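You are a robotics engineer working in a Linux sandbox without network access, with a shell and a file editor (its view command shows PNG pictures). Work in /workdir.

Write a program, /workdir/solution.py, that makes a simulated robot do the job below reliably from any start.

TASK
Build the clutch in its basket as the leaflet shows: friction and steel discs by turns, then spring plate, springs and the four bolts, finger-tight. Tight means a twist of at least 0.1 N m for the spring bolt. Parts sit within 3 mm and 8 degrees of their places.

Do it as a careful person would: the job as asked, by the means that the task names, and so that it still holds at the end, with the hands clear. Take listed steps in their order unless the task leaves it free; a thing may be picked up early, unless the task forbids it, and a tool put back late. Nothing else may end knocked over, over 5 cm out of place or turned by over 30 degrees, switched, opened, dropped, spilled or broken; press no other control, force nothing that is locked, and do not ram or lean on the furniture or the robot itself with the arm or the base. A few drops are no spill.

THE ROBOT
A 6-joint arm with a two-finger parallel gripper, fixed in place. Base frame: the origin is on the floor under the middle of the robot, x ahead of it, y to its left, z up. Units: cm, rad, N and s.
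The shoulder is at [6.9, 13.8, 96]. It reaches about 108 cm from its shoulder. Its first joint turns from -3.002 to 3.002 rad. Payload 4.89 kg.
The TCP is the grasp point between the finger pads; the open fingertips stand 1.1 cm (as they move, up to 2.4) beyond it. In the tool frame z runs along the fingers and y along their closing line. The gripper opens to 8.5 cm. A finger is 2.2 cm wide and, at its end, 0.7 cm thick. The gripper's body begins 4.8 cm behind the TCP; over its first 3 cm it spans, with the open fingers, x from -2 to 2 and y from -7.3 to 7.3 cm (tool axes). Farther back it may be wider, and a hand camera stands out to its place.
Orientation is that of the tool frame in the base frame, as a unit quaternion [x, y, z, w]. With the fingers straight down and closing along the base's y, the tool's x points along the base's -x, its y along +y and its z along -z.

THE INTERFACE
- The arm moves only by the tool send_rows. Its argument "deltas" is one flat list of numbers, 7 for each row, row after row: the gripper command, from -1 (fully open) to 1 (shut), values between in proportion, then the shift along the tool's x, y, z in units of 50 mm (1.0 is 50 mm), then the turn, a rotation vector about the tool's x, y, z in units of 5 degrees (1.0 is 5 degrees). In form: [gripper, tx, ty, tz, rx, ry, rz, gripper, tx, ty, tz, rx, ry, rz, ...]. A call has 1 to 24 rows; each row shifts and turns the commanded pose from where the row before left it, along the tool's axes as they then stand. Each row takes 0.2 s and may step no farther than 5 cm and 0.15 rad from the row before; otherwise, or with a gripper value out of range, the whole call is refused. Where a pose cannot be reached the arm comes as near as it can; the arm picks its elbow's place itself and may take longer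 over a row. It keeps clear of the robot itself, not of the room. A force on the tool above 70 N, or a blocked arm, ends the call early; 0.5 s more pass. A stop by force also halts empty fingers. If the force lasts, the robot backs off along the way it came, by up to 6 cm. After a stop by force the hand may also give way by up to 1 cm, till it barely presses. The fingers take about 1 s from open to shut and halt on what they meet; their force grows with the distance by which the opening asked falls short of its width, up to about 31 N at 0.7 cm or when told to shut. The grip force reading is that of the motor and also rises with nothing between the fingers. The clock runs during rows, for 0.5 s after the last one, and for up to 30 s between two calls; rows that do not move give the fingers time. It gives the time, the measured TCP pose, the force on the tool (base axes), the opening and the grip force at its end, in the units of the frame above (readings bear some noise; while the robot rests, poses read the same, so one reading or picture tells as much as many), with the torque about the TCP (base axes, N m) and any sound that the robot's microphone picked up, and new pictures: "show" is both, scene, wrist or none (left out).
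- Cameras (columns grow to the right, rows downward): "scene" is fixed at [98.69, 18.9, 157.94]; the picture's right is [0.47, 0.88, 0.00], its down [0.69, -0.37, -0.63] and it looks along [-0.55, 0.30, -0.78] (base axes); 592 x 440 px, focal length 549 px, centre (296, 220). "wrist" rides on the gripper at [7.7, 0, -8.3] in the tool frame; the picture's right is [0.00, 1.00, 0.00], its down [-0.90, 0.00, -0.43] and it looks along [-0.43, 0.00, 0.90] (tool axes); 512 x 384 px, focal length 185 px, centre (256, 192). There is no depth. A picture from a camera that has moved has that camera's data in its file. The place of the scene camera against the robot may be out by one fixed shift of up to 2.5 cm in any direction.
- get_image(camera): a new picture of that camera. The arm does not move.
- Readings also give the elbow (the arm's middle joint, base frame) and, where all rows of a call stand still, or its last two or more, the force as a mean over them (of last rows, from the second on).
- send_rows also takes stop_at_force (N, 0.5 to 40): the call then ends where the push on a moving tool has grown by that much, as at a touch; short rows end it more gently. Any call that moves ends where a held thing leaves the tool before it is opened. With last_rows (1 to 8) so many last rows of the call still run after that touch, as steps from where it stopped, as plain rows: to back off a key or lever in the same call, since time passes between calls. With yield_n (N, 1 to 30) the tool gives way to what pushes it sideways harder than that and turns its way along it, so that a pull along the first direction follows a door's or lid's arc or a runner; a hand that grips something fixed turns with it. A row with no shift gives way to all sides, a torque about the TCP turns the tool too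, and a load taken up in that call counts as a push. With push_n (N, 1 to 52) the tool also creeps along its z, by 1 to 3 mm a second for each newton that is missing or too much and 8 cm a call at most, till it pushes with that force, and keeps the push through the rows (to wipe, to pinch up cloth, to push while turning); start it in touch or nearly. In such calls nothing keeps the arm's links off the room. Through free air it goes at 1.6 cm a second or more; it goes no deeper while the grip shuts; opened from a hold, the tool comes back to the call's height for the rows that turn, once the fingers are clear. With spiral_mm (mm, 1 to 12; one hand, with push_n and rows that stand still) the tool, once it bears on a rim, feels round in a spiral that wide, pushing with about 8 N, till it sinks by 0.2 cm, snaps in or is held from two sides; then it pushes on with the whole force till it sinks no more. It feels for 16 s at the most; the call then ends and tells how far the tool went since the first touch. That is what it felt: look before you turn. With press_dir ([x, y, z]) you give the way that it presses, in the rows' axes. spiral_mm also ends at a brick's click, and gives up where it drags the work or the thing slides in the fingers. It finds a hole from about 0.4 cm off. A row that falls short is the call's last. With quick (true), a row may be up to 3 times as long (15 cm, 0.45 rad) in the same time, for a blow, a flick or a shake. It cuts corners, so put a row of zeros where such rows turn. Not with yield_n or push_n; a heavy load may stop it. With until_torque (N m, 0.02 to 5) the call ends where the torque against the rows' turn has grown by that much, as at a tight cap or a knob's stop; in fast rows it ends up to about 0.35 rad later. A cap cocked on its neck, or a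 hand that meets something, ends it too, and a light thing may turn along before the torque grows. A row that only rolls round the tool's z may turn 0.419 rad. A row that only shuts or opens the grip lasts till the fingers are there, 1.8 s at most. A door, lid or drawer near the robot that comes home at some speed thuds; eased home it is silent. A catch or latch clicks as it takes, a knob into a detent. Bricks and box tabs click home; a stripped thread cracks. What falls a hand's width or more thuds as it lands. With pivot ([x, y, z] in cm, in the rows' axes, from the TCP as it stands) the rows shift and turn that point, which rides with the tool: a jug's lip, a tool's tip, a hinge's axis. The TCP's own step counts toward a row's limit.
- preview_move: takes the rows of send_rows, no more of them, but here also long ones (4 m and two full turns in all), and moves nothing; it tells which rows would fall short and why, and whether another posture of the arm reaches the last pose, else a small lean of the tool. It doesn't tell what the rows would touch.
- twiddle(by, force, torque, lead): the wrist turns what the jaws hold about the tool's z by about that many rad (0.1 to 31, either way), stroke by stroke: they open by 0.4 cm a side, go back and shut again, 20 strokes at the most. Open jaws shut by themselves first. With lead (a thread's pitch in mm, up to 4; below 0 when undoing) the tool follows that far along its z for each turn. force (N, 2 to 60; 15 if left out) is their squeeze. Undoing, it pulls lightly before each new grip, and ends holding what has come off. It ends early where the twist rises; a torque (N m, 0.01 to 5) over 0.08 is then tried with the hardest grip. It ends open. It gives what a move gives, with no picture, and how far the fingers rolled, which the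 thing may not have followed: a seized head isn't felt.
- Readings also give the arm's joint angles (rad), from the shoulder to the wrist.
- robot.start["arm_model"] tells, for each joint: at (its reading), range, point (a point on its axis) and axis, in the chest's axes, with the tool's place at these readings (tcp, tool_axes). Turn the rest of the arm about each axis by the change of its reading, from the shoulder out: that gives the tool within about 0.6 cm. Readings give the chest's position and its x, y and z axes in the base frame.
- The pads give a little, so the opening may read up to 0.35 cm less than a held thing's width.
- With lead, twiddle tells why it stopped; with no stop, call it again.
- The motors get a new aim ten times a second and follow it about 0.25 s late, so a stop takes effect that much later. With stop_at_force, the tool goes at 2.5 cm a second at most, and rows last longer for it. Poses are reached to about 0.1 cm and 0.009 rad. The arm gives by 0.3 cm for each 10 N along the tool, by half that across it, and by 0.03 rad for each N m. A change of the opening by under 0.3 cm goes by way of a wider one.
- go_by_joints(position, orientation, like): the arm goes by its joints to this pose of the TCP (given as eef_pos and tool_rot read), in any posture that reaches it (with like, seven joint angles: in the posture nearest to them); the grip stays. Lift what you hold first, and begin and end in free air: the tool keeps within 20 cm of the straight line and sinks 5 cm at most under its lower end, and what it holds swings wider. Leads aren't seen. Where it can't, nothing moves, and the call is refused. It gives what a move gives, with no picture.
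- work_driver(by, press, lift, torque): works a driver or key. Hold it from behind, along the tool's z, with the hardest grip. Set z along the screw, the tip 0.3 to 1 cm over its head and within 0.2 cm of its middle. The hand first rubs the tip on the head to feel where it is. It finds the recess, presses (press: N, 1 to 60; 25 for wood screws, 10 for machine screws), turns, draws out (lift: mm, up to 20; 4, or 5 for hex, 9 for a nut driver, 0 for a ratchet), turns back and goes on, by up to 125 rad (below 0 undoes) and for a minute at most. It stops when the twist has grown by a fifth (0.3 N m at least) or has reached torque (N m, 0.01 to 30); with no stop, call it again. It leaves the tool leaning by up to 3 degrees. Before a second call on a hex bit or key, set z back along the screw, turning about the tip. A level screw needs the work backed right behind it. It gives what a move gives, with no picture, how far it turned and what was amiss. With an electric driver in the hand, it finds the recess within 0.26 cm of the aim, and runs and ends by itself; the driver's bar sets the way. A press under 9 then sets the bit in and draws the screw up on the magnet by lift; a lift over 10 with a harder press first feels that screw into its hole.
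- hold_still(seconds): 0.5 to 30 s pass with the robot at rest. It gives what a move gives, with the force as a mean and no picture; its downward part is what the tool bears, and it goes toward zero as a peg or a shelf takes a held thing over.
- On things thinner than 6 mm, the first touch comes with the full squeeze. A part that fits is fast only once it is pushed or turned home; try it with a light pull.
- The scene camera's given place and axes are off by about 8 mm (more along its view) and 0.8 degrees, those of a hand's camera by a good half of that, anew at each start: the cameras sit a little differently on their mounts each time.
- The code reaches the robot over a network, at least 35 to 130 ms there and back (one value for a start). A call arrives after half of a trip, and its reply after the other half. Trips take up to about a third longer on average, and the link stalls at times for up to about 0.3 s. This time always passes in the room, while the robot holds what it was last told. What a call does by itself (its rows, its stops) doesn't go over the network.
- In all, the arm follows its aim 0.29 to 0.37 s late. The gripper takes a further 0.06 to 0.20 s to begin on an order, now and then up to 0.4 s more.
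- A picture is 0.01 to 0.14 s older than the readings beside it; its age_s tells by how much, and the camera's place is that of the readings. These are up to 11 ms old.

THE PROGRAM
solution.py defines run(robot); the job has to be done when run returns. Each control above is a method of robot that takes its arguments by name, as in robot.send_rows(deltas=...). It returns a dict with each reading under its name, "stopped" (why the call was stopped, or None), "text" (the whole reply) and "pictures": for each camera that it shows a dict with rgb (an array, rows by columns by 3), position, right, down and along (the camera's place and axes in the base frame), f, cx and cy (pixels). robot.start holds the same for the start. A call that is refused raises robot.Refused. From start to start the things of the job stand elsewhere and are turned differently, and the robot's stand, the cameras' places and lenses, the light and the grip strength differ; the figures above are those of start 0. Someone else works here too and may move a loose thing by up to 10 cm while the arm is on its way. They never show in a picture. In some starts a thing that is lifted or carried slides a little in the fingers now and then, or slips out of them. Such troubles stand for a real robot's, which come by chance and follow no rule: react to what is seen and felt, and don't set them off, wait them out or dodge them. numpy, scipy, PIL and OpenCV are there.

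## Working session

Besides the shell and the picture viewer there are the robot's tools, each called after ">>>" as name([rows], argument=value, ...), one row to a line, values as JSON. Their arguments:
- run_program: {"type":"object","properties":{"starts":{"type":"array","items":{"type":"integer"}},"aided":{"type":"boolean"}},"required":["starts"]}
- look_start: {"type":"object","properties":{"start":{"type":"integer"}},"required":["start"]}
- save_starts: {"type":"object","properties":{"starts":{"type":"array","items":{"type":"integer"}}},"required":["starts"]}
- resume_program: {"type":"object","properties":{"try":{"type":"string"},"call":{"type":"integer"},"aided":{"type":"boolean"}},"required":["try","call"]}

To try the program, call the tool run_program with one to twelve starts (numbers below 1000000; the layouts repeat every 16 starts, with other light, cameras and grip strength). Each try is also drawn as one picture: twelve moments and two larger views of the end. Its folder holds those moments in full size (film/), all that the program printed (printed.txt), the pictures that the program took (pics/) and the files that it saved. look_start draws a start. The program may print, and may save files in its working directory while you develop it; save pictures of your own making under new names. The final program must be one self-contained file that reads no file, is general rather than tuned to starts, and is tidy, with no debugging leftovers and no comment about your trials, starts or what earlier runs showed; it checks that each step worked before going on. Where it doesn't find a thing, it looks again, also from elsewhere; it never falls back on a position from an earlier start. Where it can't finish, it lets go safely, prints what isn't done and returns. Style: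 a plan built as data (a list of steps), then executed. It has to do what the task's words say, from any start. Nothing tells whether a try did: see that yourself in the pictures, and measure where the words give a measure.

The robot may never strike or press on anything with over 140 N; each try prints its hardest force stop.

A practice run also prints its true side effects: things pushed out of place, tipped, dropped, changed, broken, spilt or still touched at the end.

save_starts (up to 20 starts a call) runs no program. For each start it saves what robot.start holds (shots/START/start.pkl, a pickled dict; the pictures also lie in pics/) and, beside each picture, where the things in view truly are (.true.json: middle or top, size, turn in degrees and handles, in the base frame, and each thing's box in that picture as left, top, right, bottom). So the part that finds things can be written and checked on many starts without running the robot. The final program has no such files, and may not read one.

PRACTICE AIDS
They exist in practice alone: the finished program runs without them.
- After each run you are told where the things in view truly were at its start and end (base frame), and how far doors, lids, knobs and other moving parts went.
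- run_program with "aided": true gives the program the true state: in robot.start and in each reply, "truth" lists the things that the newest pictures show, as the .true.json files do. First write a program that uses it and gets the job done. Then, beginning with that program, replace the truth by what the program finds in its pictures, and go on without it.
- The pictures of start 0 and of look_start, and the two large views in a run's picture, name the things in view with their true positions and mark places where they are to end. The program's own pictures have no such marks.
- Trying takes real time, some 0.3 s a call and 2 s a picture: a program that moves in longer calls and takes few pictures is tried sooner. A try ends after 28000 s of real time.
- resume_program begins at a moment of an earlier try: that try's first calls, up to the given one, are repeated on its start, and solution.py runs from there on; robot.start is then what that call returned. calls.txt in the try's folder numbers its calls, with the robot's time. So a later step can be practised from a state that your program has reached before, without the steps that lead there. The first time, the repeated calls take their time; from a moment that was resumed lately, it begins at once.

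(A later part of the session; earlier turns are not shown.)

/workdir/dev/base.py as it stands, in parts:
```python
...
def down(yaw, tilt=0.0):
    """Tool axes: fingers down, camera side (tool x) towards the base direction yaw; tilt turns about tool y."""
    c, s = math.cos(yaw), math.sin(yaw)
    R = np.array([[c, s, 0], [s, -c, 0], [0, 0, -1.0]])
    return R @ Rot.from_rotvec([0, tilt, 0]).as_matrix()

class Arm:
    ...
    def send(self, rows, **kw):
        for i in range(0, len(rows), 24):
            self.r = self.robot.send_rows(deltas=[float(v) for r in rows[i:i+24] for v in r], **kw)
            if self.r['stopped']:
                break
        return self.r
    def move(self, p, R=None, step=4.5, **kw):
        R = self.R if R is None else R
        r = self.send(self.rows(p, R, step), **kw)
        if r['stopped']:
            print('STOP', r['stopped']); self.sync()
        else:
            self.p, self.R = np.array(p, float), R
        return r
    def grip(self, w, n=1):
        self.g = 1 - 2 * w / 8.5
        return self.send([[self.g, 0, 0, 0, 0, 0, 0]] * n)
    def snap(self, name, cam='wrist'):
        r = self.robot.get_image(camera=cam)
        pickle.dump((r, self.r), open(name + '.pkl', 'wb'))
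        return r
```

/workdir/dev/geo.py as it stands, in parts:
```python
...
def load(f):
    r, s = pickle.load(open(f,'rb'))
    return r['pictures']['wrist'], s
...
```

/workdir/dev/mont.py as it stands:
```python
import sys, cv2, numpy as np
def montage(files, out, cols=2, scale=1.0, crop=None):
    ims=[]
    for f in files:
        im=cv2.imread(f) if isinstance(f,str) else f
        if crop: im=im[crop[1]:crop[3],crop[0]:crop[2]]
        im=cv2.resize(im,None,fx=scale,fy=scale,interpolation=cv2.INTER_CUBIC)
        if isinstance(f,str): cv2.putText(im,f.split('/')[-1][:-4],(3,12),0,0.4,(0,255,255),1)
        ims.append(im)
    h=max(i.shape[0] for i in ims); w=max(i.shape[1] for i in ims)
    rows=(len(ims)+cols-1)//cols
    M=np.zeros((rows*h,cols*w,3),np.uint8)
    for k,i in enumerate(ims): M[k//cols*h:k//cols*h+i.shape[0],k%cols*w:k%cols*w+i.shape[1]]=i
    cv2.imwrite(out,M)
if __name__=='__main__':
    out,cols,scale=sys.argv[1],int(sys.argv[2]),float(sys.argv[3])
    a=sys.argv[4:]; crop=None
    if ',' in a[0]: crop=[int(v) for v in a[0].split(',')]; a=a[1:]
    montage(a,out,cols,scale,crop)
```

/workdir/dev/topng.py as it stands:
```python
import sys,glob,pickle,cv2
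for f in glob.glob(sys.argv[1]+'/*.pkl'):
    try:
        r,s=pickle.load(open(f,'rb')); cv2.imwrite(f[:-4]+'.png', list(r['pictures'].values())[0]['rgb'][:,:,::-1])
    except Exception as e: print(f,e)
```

View /workdir/m0.png

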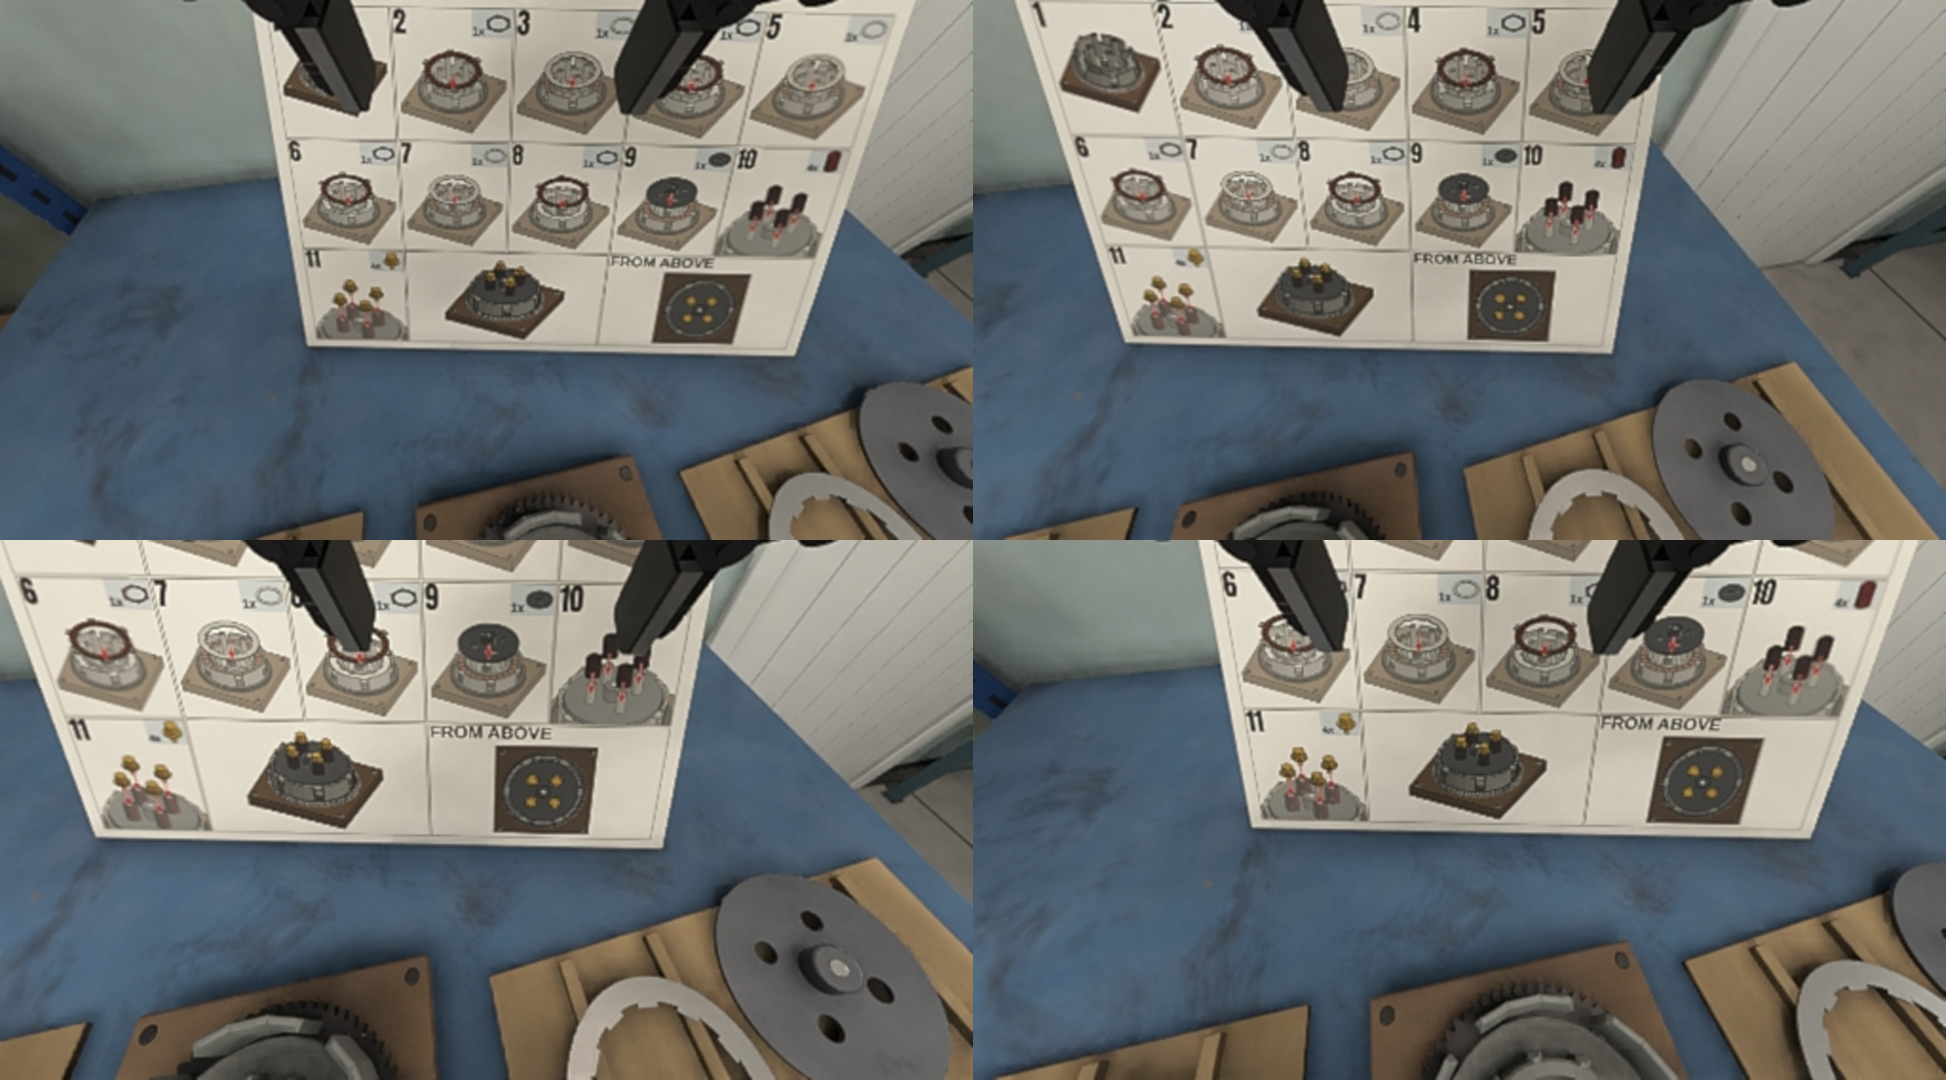

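View /workdir/m1.png

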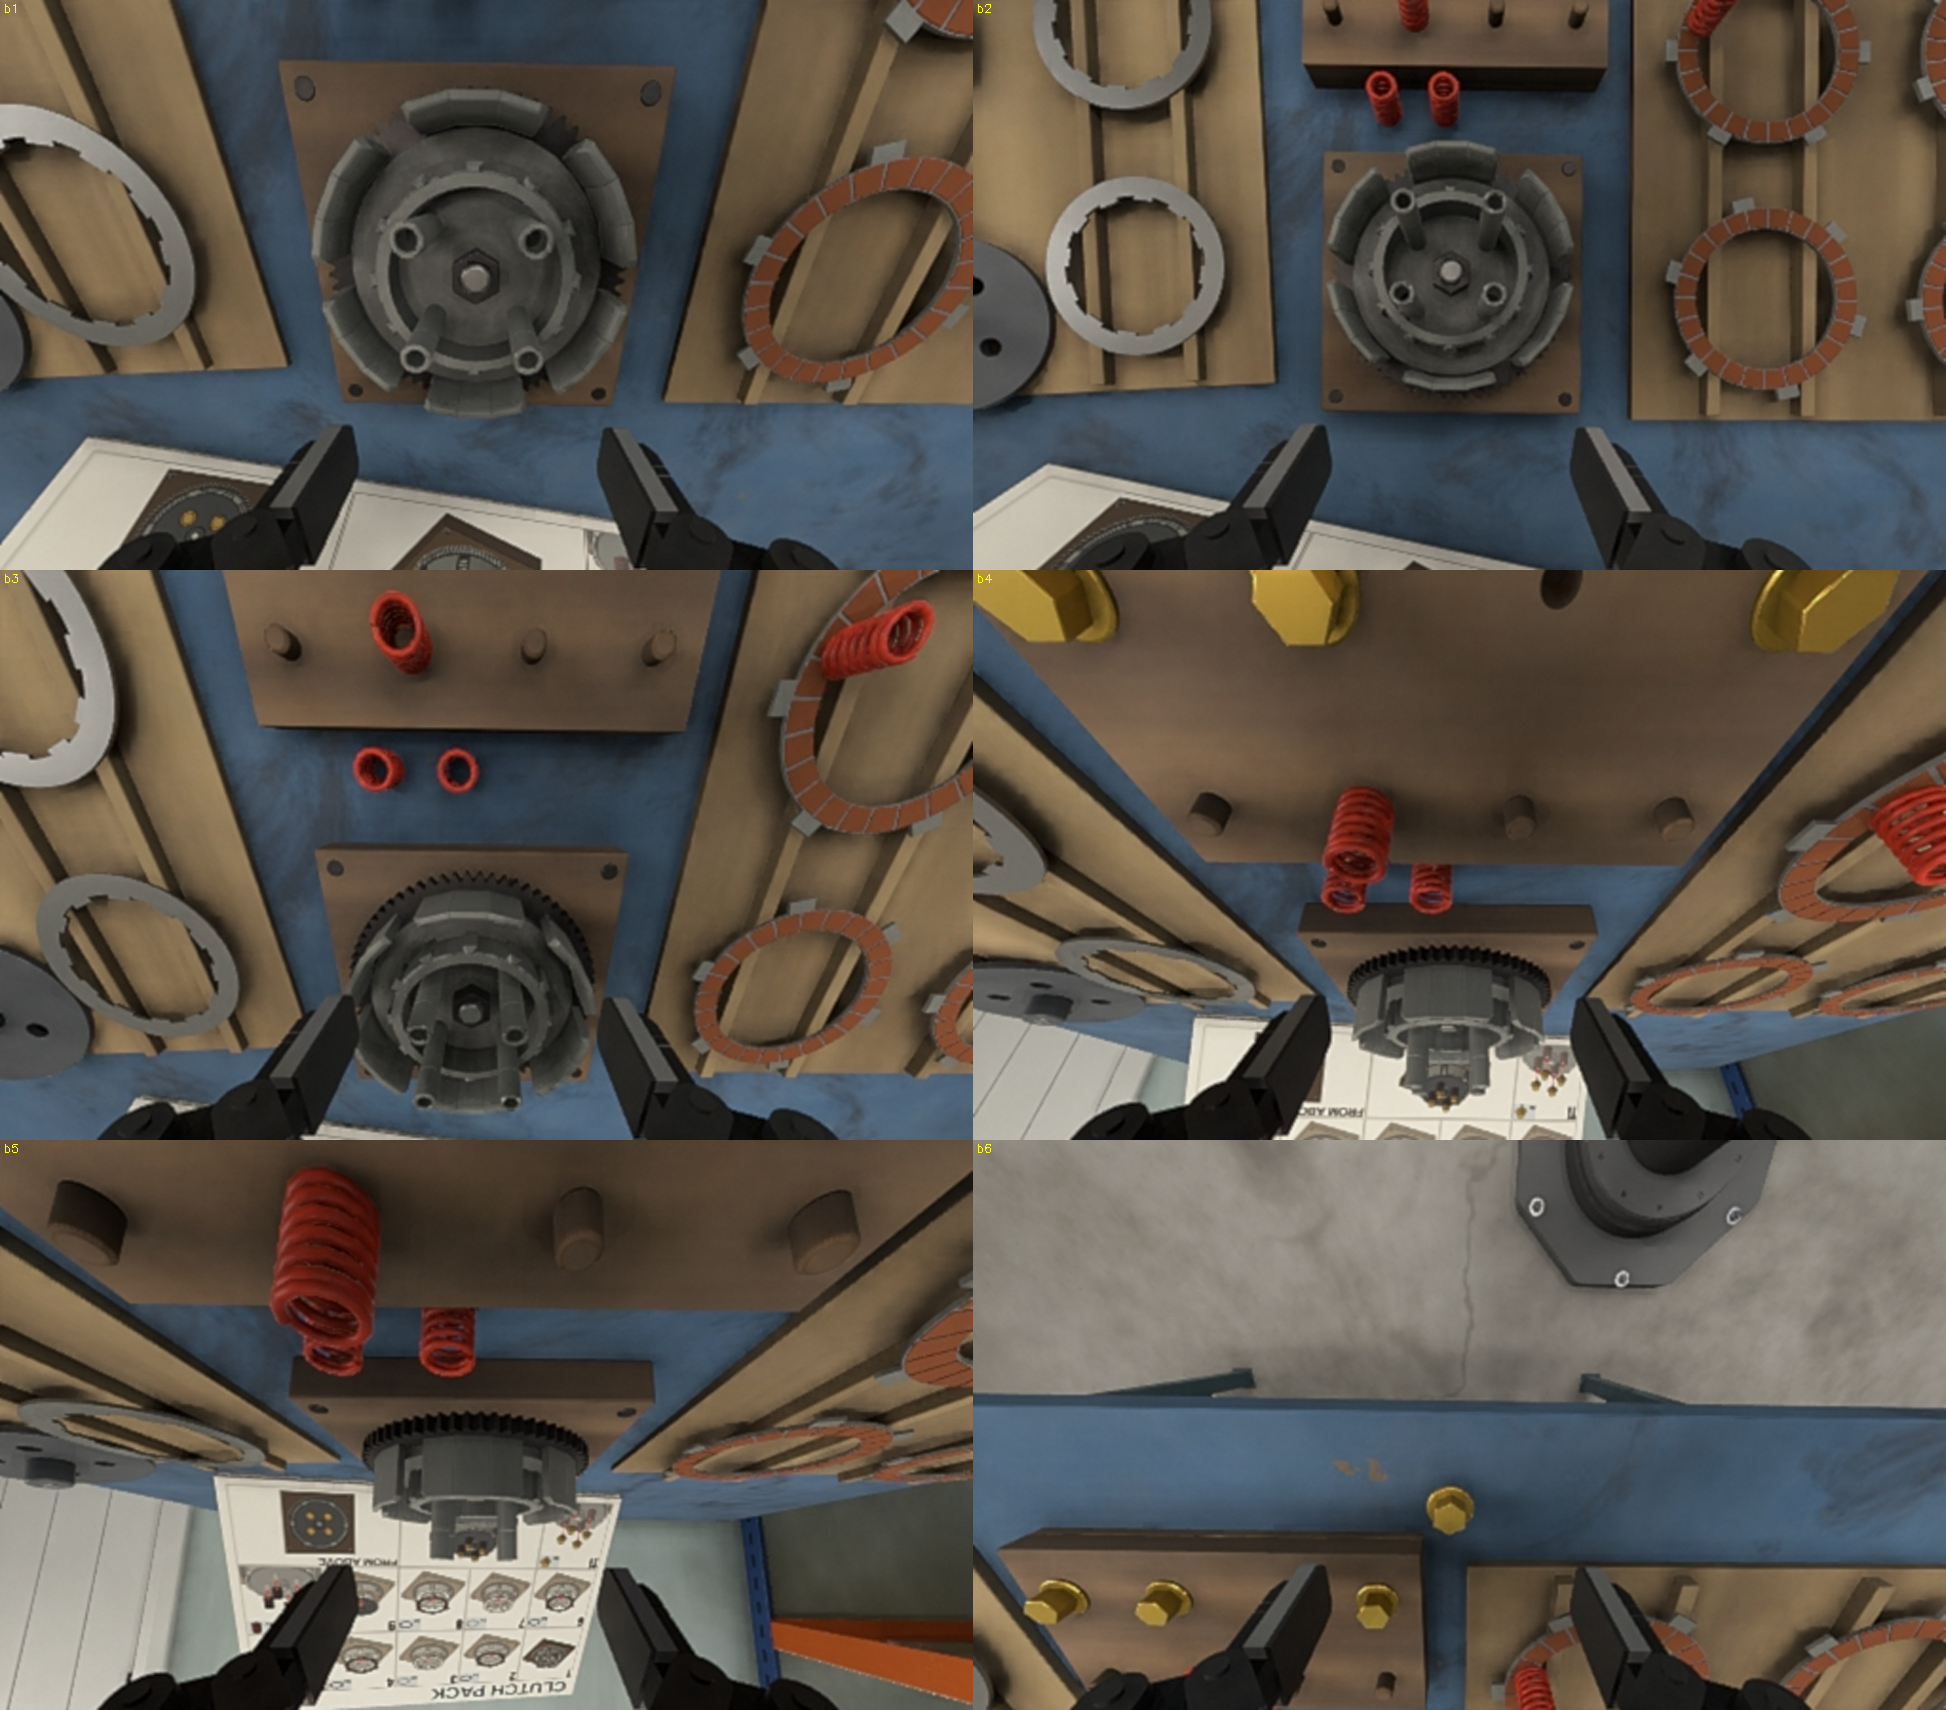

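View /workdir/m2.png

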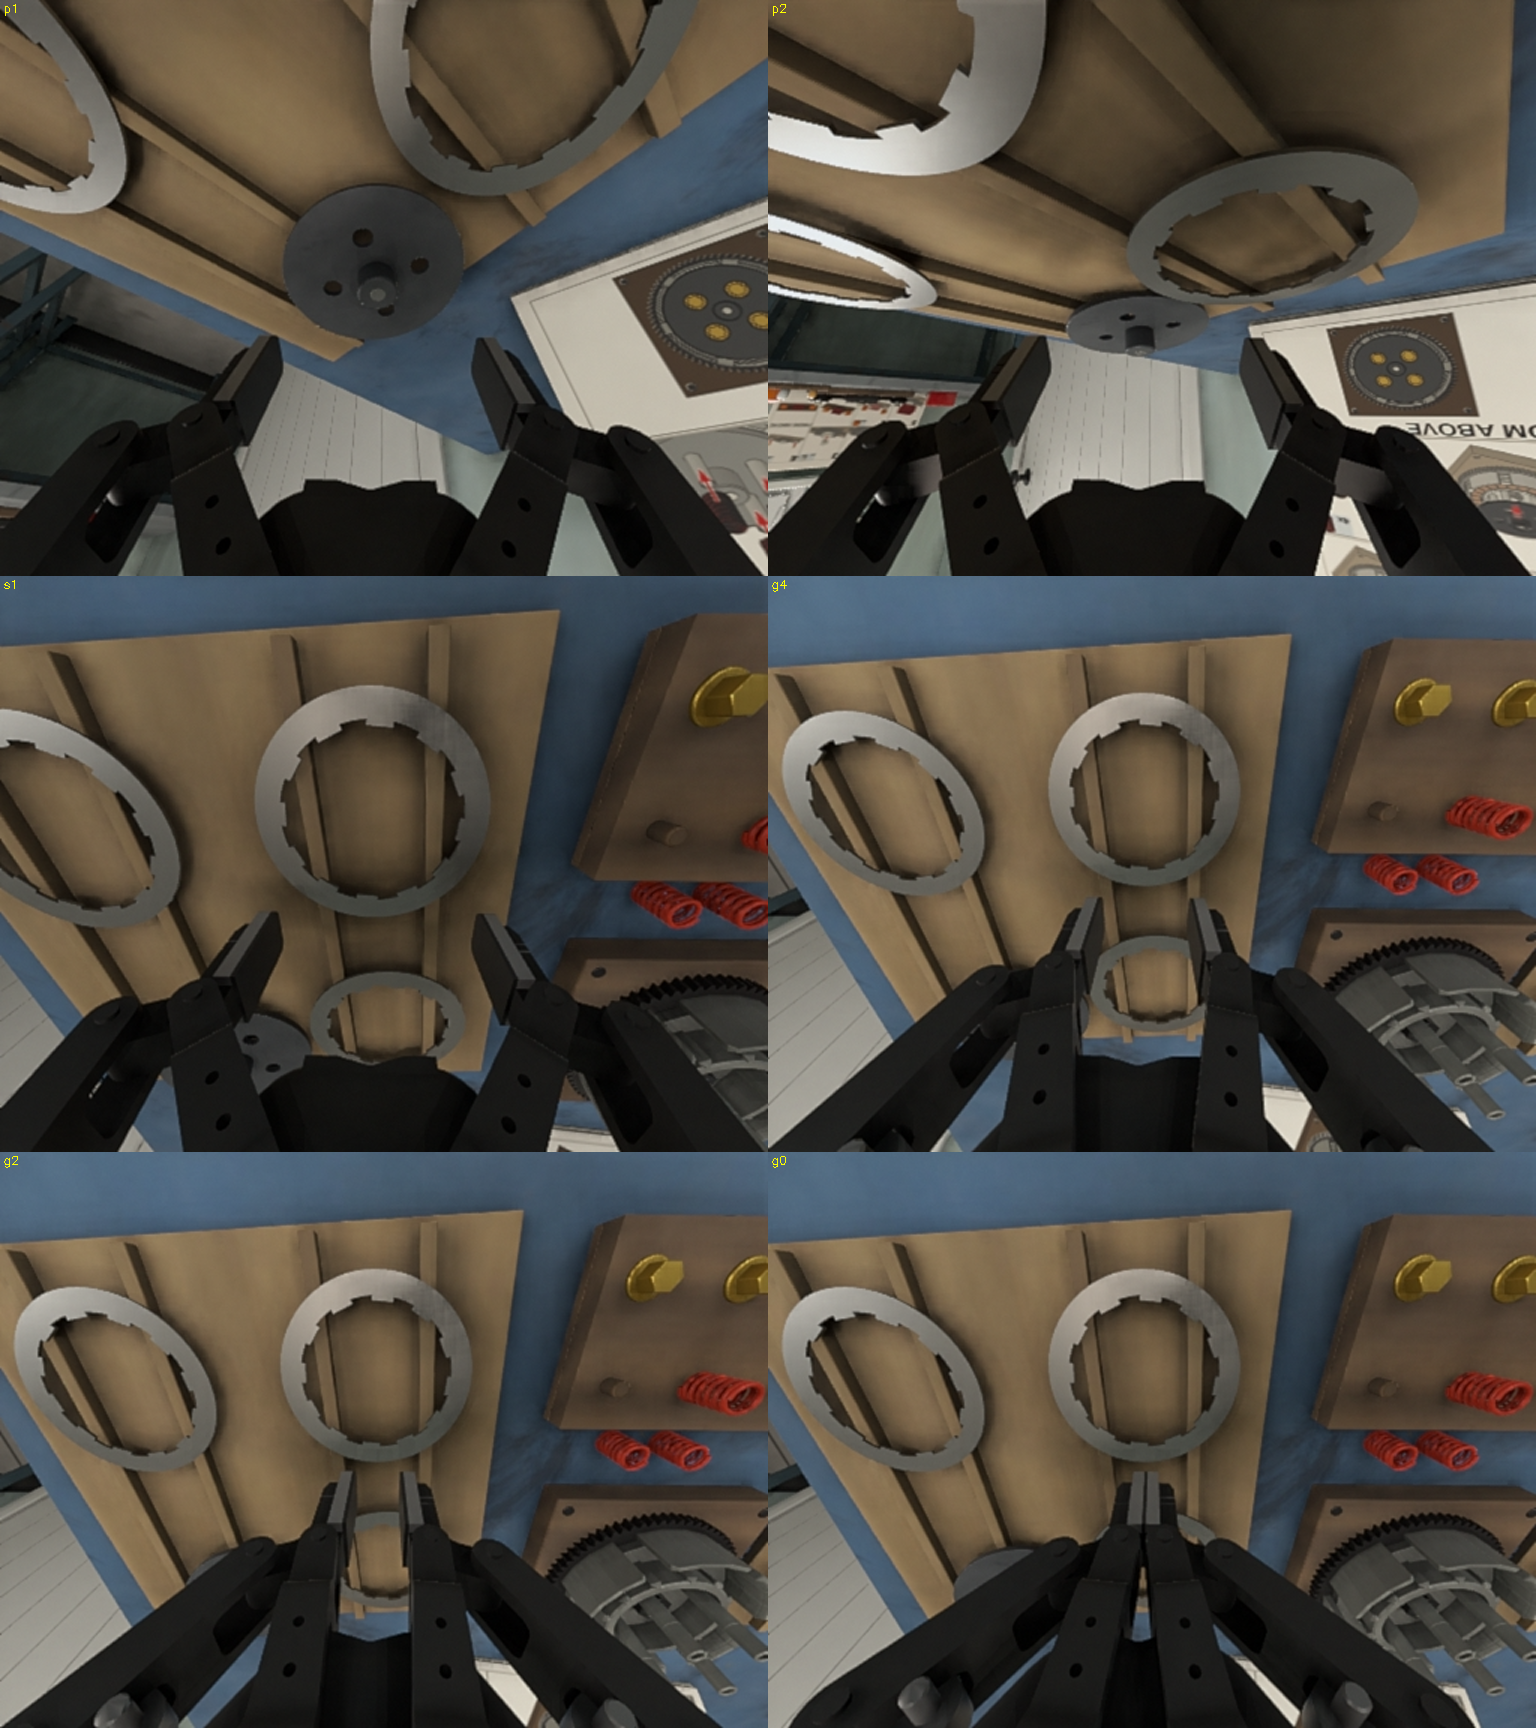

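```bash
cd /workdir; cat dev/base.py > solution.py; cat >> solution.py <<'EOF'
def run(robot):
    a = Arm(robot)
    pi = math.pi
    a.move([45, 40, 100], down(1.5*pi))
    def err():
        R = Rot.from_quat(a.r['tool_rot']).as_matrix()
        return np.array(a.r['eef_pos']), R
    def settle(p, R, n=4):
        for k in range(n):
            q, Q = err()
            e = np.array(p) - q; w = Rot.from_matrix(Q.T @ R).as_rotvec()
            print('   err', e.round(3), w.round(4), a.r['time'])
            a.send([[a.g, *(Q.T @ e / 5), *(w / math.radians(5))]])
        q, Q = err(); print('   err', (np.array(p) - q).round(3))
        a.r = robot.hold_still(seconds=1.0)
        q, Q = err(); print('   held', (np.array(p) - q).round(3))
        a.p, a.R = np.array(p, float), R
    def view(name, p, yaw, tilt, n=0):
        r = a.move(p, down(yaw, tilt))
        print(name)
        if n: settle(p, down(yaw, tilt), n)
        q = a.snap(name)
    view('c0', [43, 62, 90], 1.5*pi, 0, 4)
    view('c1', [43, 62, 90], 1.0*pi, 0, 4)
    view('c2', [43, 62, 90], 0.5*pi, 0, 4)
    view('c3', [30, 56, 88], 0.5*pi, 0.3)
    view('c4', [20, 56, 88], 1.0*pi, 0.3)
    view('c5', [18, 58, 88], 1.5*pi, 0.3)
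    view('c6', [18, 56, 88], 1.9*pi, 0.)
    view('c7', [43, 62, 88], 1.9*pi, 0.)
    view('c8', [60, 54, 88], 1.9*pi, 0.)
    view('c9', [64, 54, 88], 1.4*pi, 0.)
    view('c10', [64, 52, 88], 0.8*pi, 0.)
    a.move([45, 37.5, 88], down(1.5*pi))
    for w in (8.5, 6, 4, 2, 1, 0):
        a.grip(w)
        a.move([45, 37.5, 77.2])
        r = a.move([45, 37.5, 74], step=0.2, stop_at_force=3)
        print(w, r['text'])
        r = robot.hold_still(seconds=0.5); print(r['eef_pos'], r['force'], r['gripper_width'], r['grasp_force'])
        a.move([45, 37.5, 78])
        print(a.r['eef_pos'])
    for k in range(8):
        a.send([[a.g, 0.02/5, 0, 0, 0, 0, 0]]); print(a.r['eef_pos'])
    for k in range(8):
        a.send([[a.g, -0.02/5, 0, 0, 0, 0, 0]]); print(a.r['eef_pos'])
    print(robot.preview_move(deltas=[0, -10, 0, 0, 0, 0, 0, 0, -5, 0, 0, 0, 0, 0]))
EOF
```

```text
(no output)
```

>>> run_program(starts=[0])

```text
start 0: the program ran to its end; ended at 105 s after 86 calls; force stops 0; side effects: none; picture: runs/005_start0/film.png
truly, at the start (base frame, cm): friction disc middle [24.8, 49.2, 75.5], turned 0.0 degrees; toothed steel disc middle [62.5, 47.8, 75.5], turned 10.0 degrees; friction disc middle [10.4, 49.1, 75.5], turned 22.0 degrees; toothed steel disc middle [76.8, 48.6, 75.5], turned 24.0 degrees; friction disc middle [24.7, 63.6, 75.5], turned 44.0 degrees; toothed steel disc middle [61.6, 62.1, 75.5], turned 38.0 degrees; friction disc middle [10.3, 63.5, 75.5], turned 66.0 degrees; spring plate middle [72.2, 65.7, 76.4], turned -76.0 degrees; clutch spring middle [28.8, 47.8, 76.9], turned 132.0 degrees; clutch spring middle [43.6, 52.1, 75.2], turned -164.0 degrees; clutch spring middle [45.3, 47.9, 77.1], turned 0.0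 degrees; clutch spring middle [47.1, 52.1, 75.2], turned 164.0 degrees; spring bolt middle [36.1, 42.9, 75.8], turned 0.0 degrees; spring bolt middle [33.0, 38.6, 75.1], turned 26.0 degrees; spring bolt middle [45.3, 42.9, 75.8], turned 0.0 degrees; spring bolt middle [49.9, 42.9, 75.8], turned 0.0 degrees
truly, at the end (base frame, cm): friction disc middle [24.8, 49.2, 75.5], turned 0.0 degrees; toothed steel disc middle [62.5, 47.8, 75.5], turned 10.0 degrees; toothed steel disc middle [76.8, 48.6, 75.5], turned 24.0 degrees; friction disc middle [24.7, 63.6, 75.5], turned 44.0 degrees; toothed steel disc middle [61.6, 62.1, 75.5], turned 38.0 degrees; friction disc middle [10.3, 63.5, 75.5], turned 66.0 degrees; spring plate middle [72.2, 65.7, 76.4], turned -76.0 degrees; clutch spring middle [28.8, 47.8, 76.9], turned 132.0 degrees; clutch spring middle [43.6, 52.1, 75.2], turned -164.0 degrees; clutch spring middle [45.3, 47.9, 77.1], turned 0.0 degrees; clutch spring middle [47.1, 52.1, 75.2], turned 164.0 degrees; spring bolt middle [36.1, 42.9, 75.8], turned 0.0 degrees; spring bolt middle [33.0, 38.6, 75.1], turned 26.0 degrees; spring bolt middle [45.3, 42.9, 75.8], turned 0.0 degrees; spring bolt middle [49.9, 42.9, 75.8], turned 0.0 degrees; bolt holder middle [43.0, 45.5, 75.4], turned 0.0 degrees
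ol changed by as much as was asked; the commanded pose now lies on the row's line, as far along as the tool got
[44.93, 37.46, 76.43] [-0.7, 0.1, -0.6] 2.03 0.1
[44.85, 37.37, 78.0]
STOP stopped in row 7: the force on the tool changed by as much as was asked; the commanded pose now lies on the row's line, as far along as the tool got
1 time: 83.4
eef_pos: [45.05, 37.52, 76.43]
tool_rot: [0.708, -0.707, -0.001, 0.002]
force: [0.6, -0.1, 0.8]
wrist_torque: [0.03, 0.0, 0.0]
gripper_width: 1.06
grasp_force: 0.2
joint angles: [0.515, 0.506, 0.0, 2.042, 2.545, 1.571, -1.058]
elbow: [23.49, 10.91, 132.94]
joints allow a turn about the tool's z of: [4.014, -1.92]
chest position: [0.01, -0.0, 96.01]
chest axes: [[1.0, 0.0, 0.0], [0.0, 1.0, 0.0], [0.0, 0.0, 1.0]]
stopped in row 7: the force on the tool changed by as much as was asked; the commanded pose now lies on the row's line, as far along as the tool got
[44.99, 37.42, 76.43] [-0.1, -1.0, -0.2] 1.06 0.0
[44.91, 37.47, 77.94]
STOP stopped in row 7: the force on the tool changed by as much as was asked; the commanded pose now lies on the row's line, as far along as the tool got
0 time: 89.3
eef_pos: [45.03, 37.42, 76.39]
tool_rot: [0.708, -0.707, -0.001, 0.002]
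force: [-0.8, 0.3, 0.9]
wrist_torque: [0.0, -0.03, 0.02]
gripper_width: 0.01
grasp_force: 22.7
joint angles: [0.515, 0.506, 0.0, 2.044, 2.546, 1.571, -1.059]
elbow: [23.67, 11.19, 133.42]
joints allow a turn about the tool's z of: [4.014, -1.92]
chest position: [0.01, -0.0, 96.01]
chest axes: [[1.0, 0.0, 0.0], [0.0, 1.0, 0.0], [0.0, 0.0, 1.0]]
stopped in row 7: the force on the tool changed by as much as was asked; the commanded pose now lies on the row's line, as far along as the tool got
[45.03, 37.42, 76.39] [-0.9, 0.4, -0.1] 0.01 22.2
[44.98, 37.33, 78.08]
[44.99, 37.33, 78.08]
[44.99, 37.33, 78.08]
[44.98, 37.32, 78.0]
[44.99, 37.32, 78.01]
[44.99, 37.32, 78.01]
[44.97, 37.34, 78.09]
[44.92, 37.26, 78.0]
[44.92, 37.26, 78.0]
[44.92, 37.26, 78.0]
[44.89, 37.4, 77.99]
[44.89, 37.4, 77.99]
[44.89, 37.4, 77.99]
[44.98, 37.33, 78.11]
[44.95, 37.48, 78.08]
[44.95, 37.48, 78.09]
[44.85, 37.54, 78.09]
{'stopped': None, 'text': 'would fall short: row 1, 2 (row 1: joint 3 at its end (1 is at the shoulder); short by 3.5 cm and 0.0 rad; no clear posture reaches the last pose from here)', 'would fall short': 'row 1, 2 (row 1: joint 3 at its end (1 is at the shoulder); short by 3.5 cm and 0.0 rad; no clear posture reaches the last pose from here)', 'pictures': {}}
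```

```bash
cd /workdir; grep -v -E "^(chest|elbow|joint|tool_rot|wrist_torque)" runs/005_start0/printed.txt
```

```text
c0
   err [ 0.14  0.05 -0.27] [-0.0014  0.0014  0.0028] 5.8
   err [ 0.04 -0.15  0.25] [-0.0014  0.0014  0.0028] 7.6
   err [-0.11  0.04 -0.08] [ 0.0042 -0.0071 -0.0071] 8.5
   err [0.04 0.08 0.02] [-0.0014  0.0014  0.0028] 9.3
   err [ 0.07 -0.09  0.02]
   held [ 0.06 -0.08  0.03]
c1
   err [-0.03 -0.02  0.09] [ 0.002 -0.004 -0.006] 14.9
   err [-0.04 -0.05 -0.03] [-0.002  0.006  0.004] 15.8
   err [ 0.01  0.05 -0.01] [ 0.002 -0.004  0.004] 16.6
   err [-0.03 -0.05 -0.04] [-0.002  0.006 -0.006] 17.5
   err [0.01 0.04 0.09]
   held [0.01 0.04 0.07]
c2
   err [0.02 0.03 0.09] [-0.     -0.0028 -0.0028] 23.2
   err [ 0.02  0.03 -0.01] [-0.0028  0.0057  0.0085] 24.0
   err [-0.03 -0.05 -0.01] [-0.     -0.0028  0.    ] 24.9
   err [ 0.11 -0.02  0.  ] [-0.     -0.0028  0.    ] 25.8
   err [-0.1  -0.02 -0.03]
   held [-0.09 -0.02 -0.03]
c3
c4
c5
c6
c7
c8
c9
c10
STOP stopped in row 13: the force on the tool changed by as much as was asked; the commanded pose now lies on the row's line, as far along as the tool got
8.5 time: 58.4
eef_pos: [45.01, 37.4, 75.1]
force: [-0.4, -0.4, 1.1]
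gripper_width: 8.53
grasp_force: 0.3
stopped in row 13: the force on the tool changed by as much as was asked; the commanded pose now lies on the row's line, as far along as the tool got
[45.02, 37.4, 75.1] [-0.4, 0.3, 0.8] 8.53 0.6
[44.86, 37.57, 78.09]
STOP stopped in row 10: the force on the tool changed by as much as was asked; the commanded pose now lies on the row's line, as far along as the tool got
6 time: 64.9
eef_pos: [45.02, 37.59, 75.9]
force: [-0.7, -0.4, 1.5]
gripper_width: 6.04
grasp_force: 0.2
stopped in row 10: the force on the tool changed by as much as was asked; the commanded pose now lies on the row's line, as far along as the tool got
[45.09, 37.55, 75.89] [1.0, 0.5, 0.5] 6.04 0.2
[44.98, 37.53, 78.02]
STOP stopped in row 7: the force on the tool changed by as much as was asked; the commanded pose now lies on the row's line, as far along as the tool got
4 time: 71.0
eef_pos: [44.98, 37.45, 76.24]
force: [0.1, 0.3, -0.1]
gripper_width: 4.03
grasp_force: 0.0
stopped in row 7: the force on the tool changed by as much as was asked; the commanded pose now lies on the row's line, as far along as the tool got
[44.98, 37.44, 76.24] [0.3, 0.3, 0.1] 4.03 0.0
[45.05, 37.5, 77.89]
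STOP stopped in row 7: the force on the tool changed by as much as was asked; the commanded pose now lies on the row's line, as far along as the tool got
2 time: 77.4
eef_pos: [44.97, 37.59, 76.42]
force: [0.0, 0.1, 0.1]
gripper_width: 2.03
grasp_force: 0.0
stopped in row 7: the force on the tool changed by as much as was asked; the commanded pose now lies on the row's line, as far along as the tool got
[44.93, 37.46, 76.43] [-0.7, 0.1, -0.6] 2.03 0.1
[44.85, 37.37, 78.0]
STOP stopped in row 7: the force on the tool changed by as much as was asked; the commanded pose now lies on the row's line, as far along as the tool got
1 time: 83.4
eef_pos: [45.05, 37.52, 76.43]
force: [0.6, -0.1, 0.8]
gripper_width: 1.06
grasp_force: 0.2
stopped in row 7: the force on the tool changed by as much as was asked; the commanded pose now lies on the row's line, as far along as the tool got
[44.99, 37.42, 76.43] [-0.1, -1.0, -0.2] 1.06 0.0
[44.91, 37.47, 77.94]
STOP stopped in row 7: the force on the tool changed by as much as was asked; the commanded pose now lies on the row's line, as far along as the tool got
0 time: 89.3
eef_pos: [45.03, 37.42, 76.39]
force: [-0.8, 0.3, 0.9]
gripper_width: 0.01
grasp_force: 22.7
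stopped in row 7: the force on the tool changed by as much as was asked; the commanded pose now lies on the row's line, as far along as the tool got
[45.03, 37.42, 76.39] [-0.9, 0.4, -0.1] 0.01 22.2
[44.98, 37.33, 78.08]
[44.99, 37.33, 78.08]
[44.99, 37.33, 78.08]
[44.98, 37.32, 78.0]
[44.99, 37.32, 78.01]
[44.99, 37.32, 78.01]
[44.97, 37.34, 78.09]
[44.92, 37.26, 78.0]
[44.92, 37.26, 78.0]
[44.92, 37.26, 78.0]
[44.89, 37.4, 77.99]
[44.89, 37.4, 77.99]
[44.89, 37.4, 77.99]
[44.98, 37.33, 78.11]
[44.95, 37.48, 78.08]
[44.95, 37.48, 78.09]
[44.85, 37.54, 78.09]
{'stopped': None, 'text': 'would fall short: row 1, 2 (row 1: joint 3 at its end (1 is at the shoulder); short by 3.5 cm and 0.0 rad; no clear posture reaches the last pose from here)', 'would fall short': 'row 1, 2 (row 1: joint 3 at its end (1 is at the shoulder); short by 3.5 cm and 0.0 rad; no clear posture reaches the last pose from here)', 'pictures': {}}
```

```bash
cd /workdir; python3 dev/topng.py runs/005_start0; cat > dev/ba.py <<'EOF'
import sys; sys.path.insert(0,'dev')
import pickle, numpy as np, cv2, glob
from scipy.spatial.transform import Rotation as Rot
from scipy.optimize import least_squares
class V:
    def __init__(s,f):
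        r,s.state=pickle.load(open(f,'rb')); c=r['pictures']['wrist']; s.name=f.split('/')[-1]
        s.rgb=c['rgb']; s.p=np.array(c['position']); s.R=Rot.from_matrix(np.array([c['right'],c['down'],c['along']]).T).as_matrix(); s.f=c['f']
    def proj(s,P,cal):
        R=s.R@Rot.from_rotvec(cal[3:6]).as_matrix(); p=s.p+s.R@cal[:3]
        q=(P-p)@R; xy=q[...,:2]/q[...,2:]
        xy=xy*(1+cal[6]+cal[7]*(xy**2).sum(-1,keepdims=True))
        return xy*s.f+[255.5+cal[8],191.5+cal[9]]
    def ortho(s,c,half,res,cal):
        g=np.arange(-half,half+1e-6,res); X,Y=np.meshgrid(g,-g)
        uv=s.proj(np.stack([X+c[0],Y+c[1],X*0+c[2]],-1),cal).astype(np.float32)
        return cv2.remap(s.rgb,uv[...,0],uv[...,1],cv2.INTER_CUBIC),uv
if __name__=='__main__':
    vs=[V(f'runs/005_start0/c{i}.pkl') for i in range(11)]
    cal=np.zeros(10)
    # patches: friction disc segments
    C=[(24.8,49.2),(10.4,49.1),(24.7,63.6),(10.3,63.5)]
    pts=[np.array([x+4.7*np.cos(a),y+4.7*np.sin(a),75.7]) for x,y in C for a in np.arange(12)*np.pi/6]
    pts+=[np.array([x+4.3*np.cos(a),y+4.3*np.sin(a),75.6]) for x,y in [(62.5,47.8),(76.8,48.6),(61.6,62.1)] for a in np.arange(8)*np.pi/4]
    pts+=[np.array([x,y,76.2]) for x in (36.8,49.5) for y in (56.4,69.1)]
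    for it in range(3):
        obs=[]
        for j,P in enumerate(pts):
            ims=[]
            for i,v in enumerate(vs):
                im,uv=v.ortho(P,1.6,0.05,cal)
                if uv.min()<2 or uv[...,0].max()>509 or uv[...,1].max()>222 or (P-v.p)@v.R[:,2]<3: continue
                ims.append((np.linalg.norm(P-v.p)/abs((P-v.p)[2])*np.linalg.norm(P-v.p),i,im))
            ims.sort(key=lambda x:x[0])
            if len(ims)<3: continue
            def ft(im):
                im=im.astype(np.float32)+3; return cv2.GaussianBlur(np.log(im[...,0]/im[...,1])*2+np.log(im[...,0]/im[...,2])*0.5,(0,0),1.0)
            T=ft(ims[0][2])[12:-12,12:-12]
            for _,i,im in ims:
                m=cv2.matchTemplate(ft(im),T,cv2.TM_CCOEFF_NORMED); y,x=np.unravel_index(m.argmax(),m.shape)
                if m.max()<0.85 or min(x,y)<1 or max(x,y)>m.shape[0]-2: continue
                dx=0.5*(m[y,x-1]-m[y,x+1])/(m[y,x-1]-2*m[y,x]+m[y,x+1]); dy=0.5*(m[y-1,x]-m[y+1,x])/(m[y-1,x]-2*m[y,x]+m[y+1,x])
                obs.append((j,i,*vs[i].proj(P+[(x+dx-12)*.05,-(y+dy-12)*.05,0],cal)))
        obs=np.array(obs); J=obs[:,0].astype(int); I=obs[:,1].astype(int)
        for free in ([0,1,2,3,4,5,6,7],[0,1,2,3,4,5]):
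            def res(x):
                c=np.zeros(10); c[free]=x[:len(free)]; D=x[len(free):].reshape(-1,3); P=np.array(pts)+D
                r=np.zeros((len(obs),2))
                for i,v in enumerate(vs): r[I==i]=v.proj(P[J[I==i]],c)-obs[I==i,2:]
                return np.r_[r.ravel(),D.ravel()*0.05]
            o=least_squares(res,np.r_[cal[free],np.zeros(3*len(pts))],loss='soft_l1',f_scale=0.3)
            r=o.fun[:2*len(obs)].reshape(-1,2); D=o.x[len(free):].reshape(-1,3)
            print(len(obs),o.x[:len(free)].round(4),'med',np.median(np.abs(r)).round(3),'dz',np.median(D[:48,2]).round(3))
        cal[:6]=o.x[:6]
        print([ (np.median(r[I==i],0).round(2).tolist()) for i in range(len(vs))])
    np.save('dev/cal0.npy',cal)
EOF
python3 dev/ba.py
```

```text
154 [ 2.667e-01  2.700e-02 -4.501e-01  1.000e-04 -1.000e-04 -9.600e-03
  2.000e-03 -1.400e-03] med 0.114 dz -0.023
154 [ 2.711e-01  6.110e-02 -4.254e-01  1.400e-03 -3.000e-04 -9.700e-03] med 0.111 dz -0.013
[[0.07, -0.01], [0.01, -0.21], [-0.01, -0.03], [0.07, -0.02], [0.09, 0.03], [0.13, -0.05], [0.03, -0.05], [0.19, 0.2], [-0.33, 0.2], [-0.19, -0.09], [-0.11, 0.11]]
190 [ 2.618e-01  3.430e-02 -3.524e-01  7.000e-04  3.000e-04 -1.020e-02
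 -3.500e-03 -1.100e-03] med 0.108 dz -0.055
190 [ 2.593e-01  1.430e-02 -4.495e-01 -2.000e-04  4.000e-04 -1.030e-02] med 0.109 dz -0.06
[[0.04, -0.05], [0.05, -0.15], [-0.08, -0.03], [0.17, -0.03], [0.05, -0.01], [0.13, -0.02], [-0.01, -0.04], [0.16, 0.3], [-0.35, 0.27], [-0.27, -0.01], [-0.09, 0.2]]
189 [ 0.2601  0.0247 -0.3442  0.0004  0.0004 -0.0103 -0.0032 -0.0013] med 0.104 dz -0.066
189 [ 2.570e-01  1.030e-02 -4.416e-01 -3.000e-04  5.000e-04 -1.030e-02] med 0.11 dz -0.073
[[0.03, -0.07], [0.05, -0.17], [-0.09, -0.03], [0.18, -0.03], [0.04, 0.0], [0.14, -0.01], [-0.0, -0.07], [0.15, 0.32], [-0.36, 0.25], [-0.25, 0.05], [-0.11, 0.27]]
```

```bash
cd /workdir; cat > dev/meas.py <<'EOF'
from ba import *
from mont import montage
cal=np.load('dev/cal0.npy')
def O(f,c,half,res):
    v=V(f); im,_=v.ortho(np.array(c),half,res,cal); im=im[:,:,::-1].copy()
    n=im.shape[0]
    for k in range(-int(half),int(half)+1):
        t=int(round((k+half)/res))
        for j in range(-int(half),int(half)+1):
            cv2.circle(im,(t,int(round((j+half)/res))),1,(255,255,0),-1)
    return im
if __name__=='__main__':
    montage([O('runs/003_start0/f1.pkl',[24.8,49.2,75.7],6.5,1/55),O('runs/004_start0/s1.pkl',[62.5,47.8,75.6],6.5,1/55),
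         O('runs/004_start0/b1.pkl',[43.0,62.75,78.9],6.5,1/55),O('runs/004_start0/b1.pkl',[43.0,62.75,79.7],6.5,1/55)],'m0.png',2)
EOF
python3 dev/meas.py
```

```text
(no output)
```

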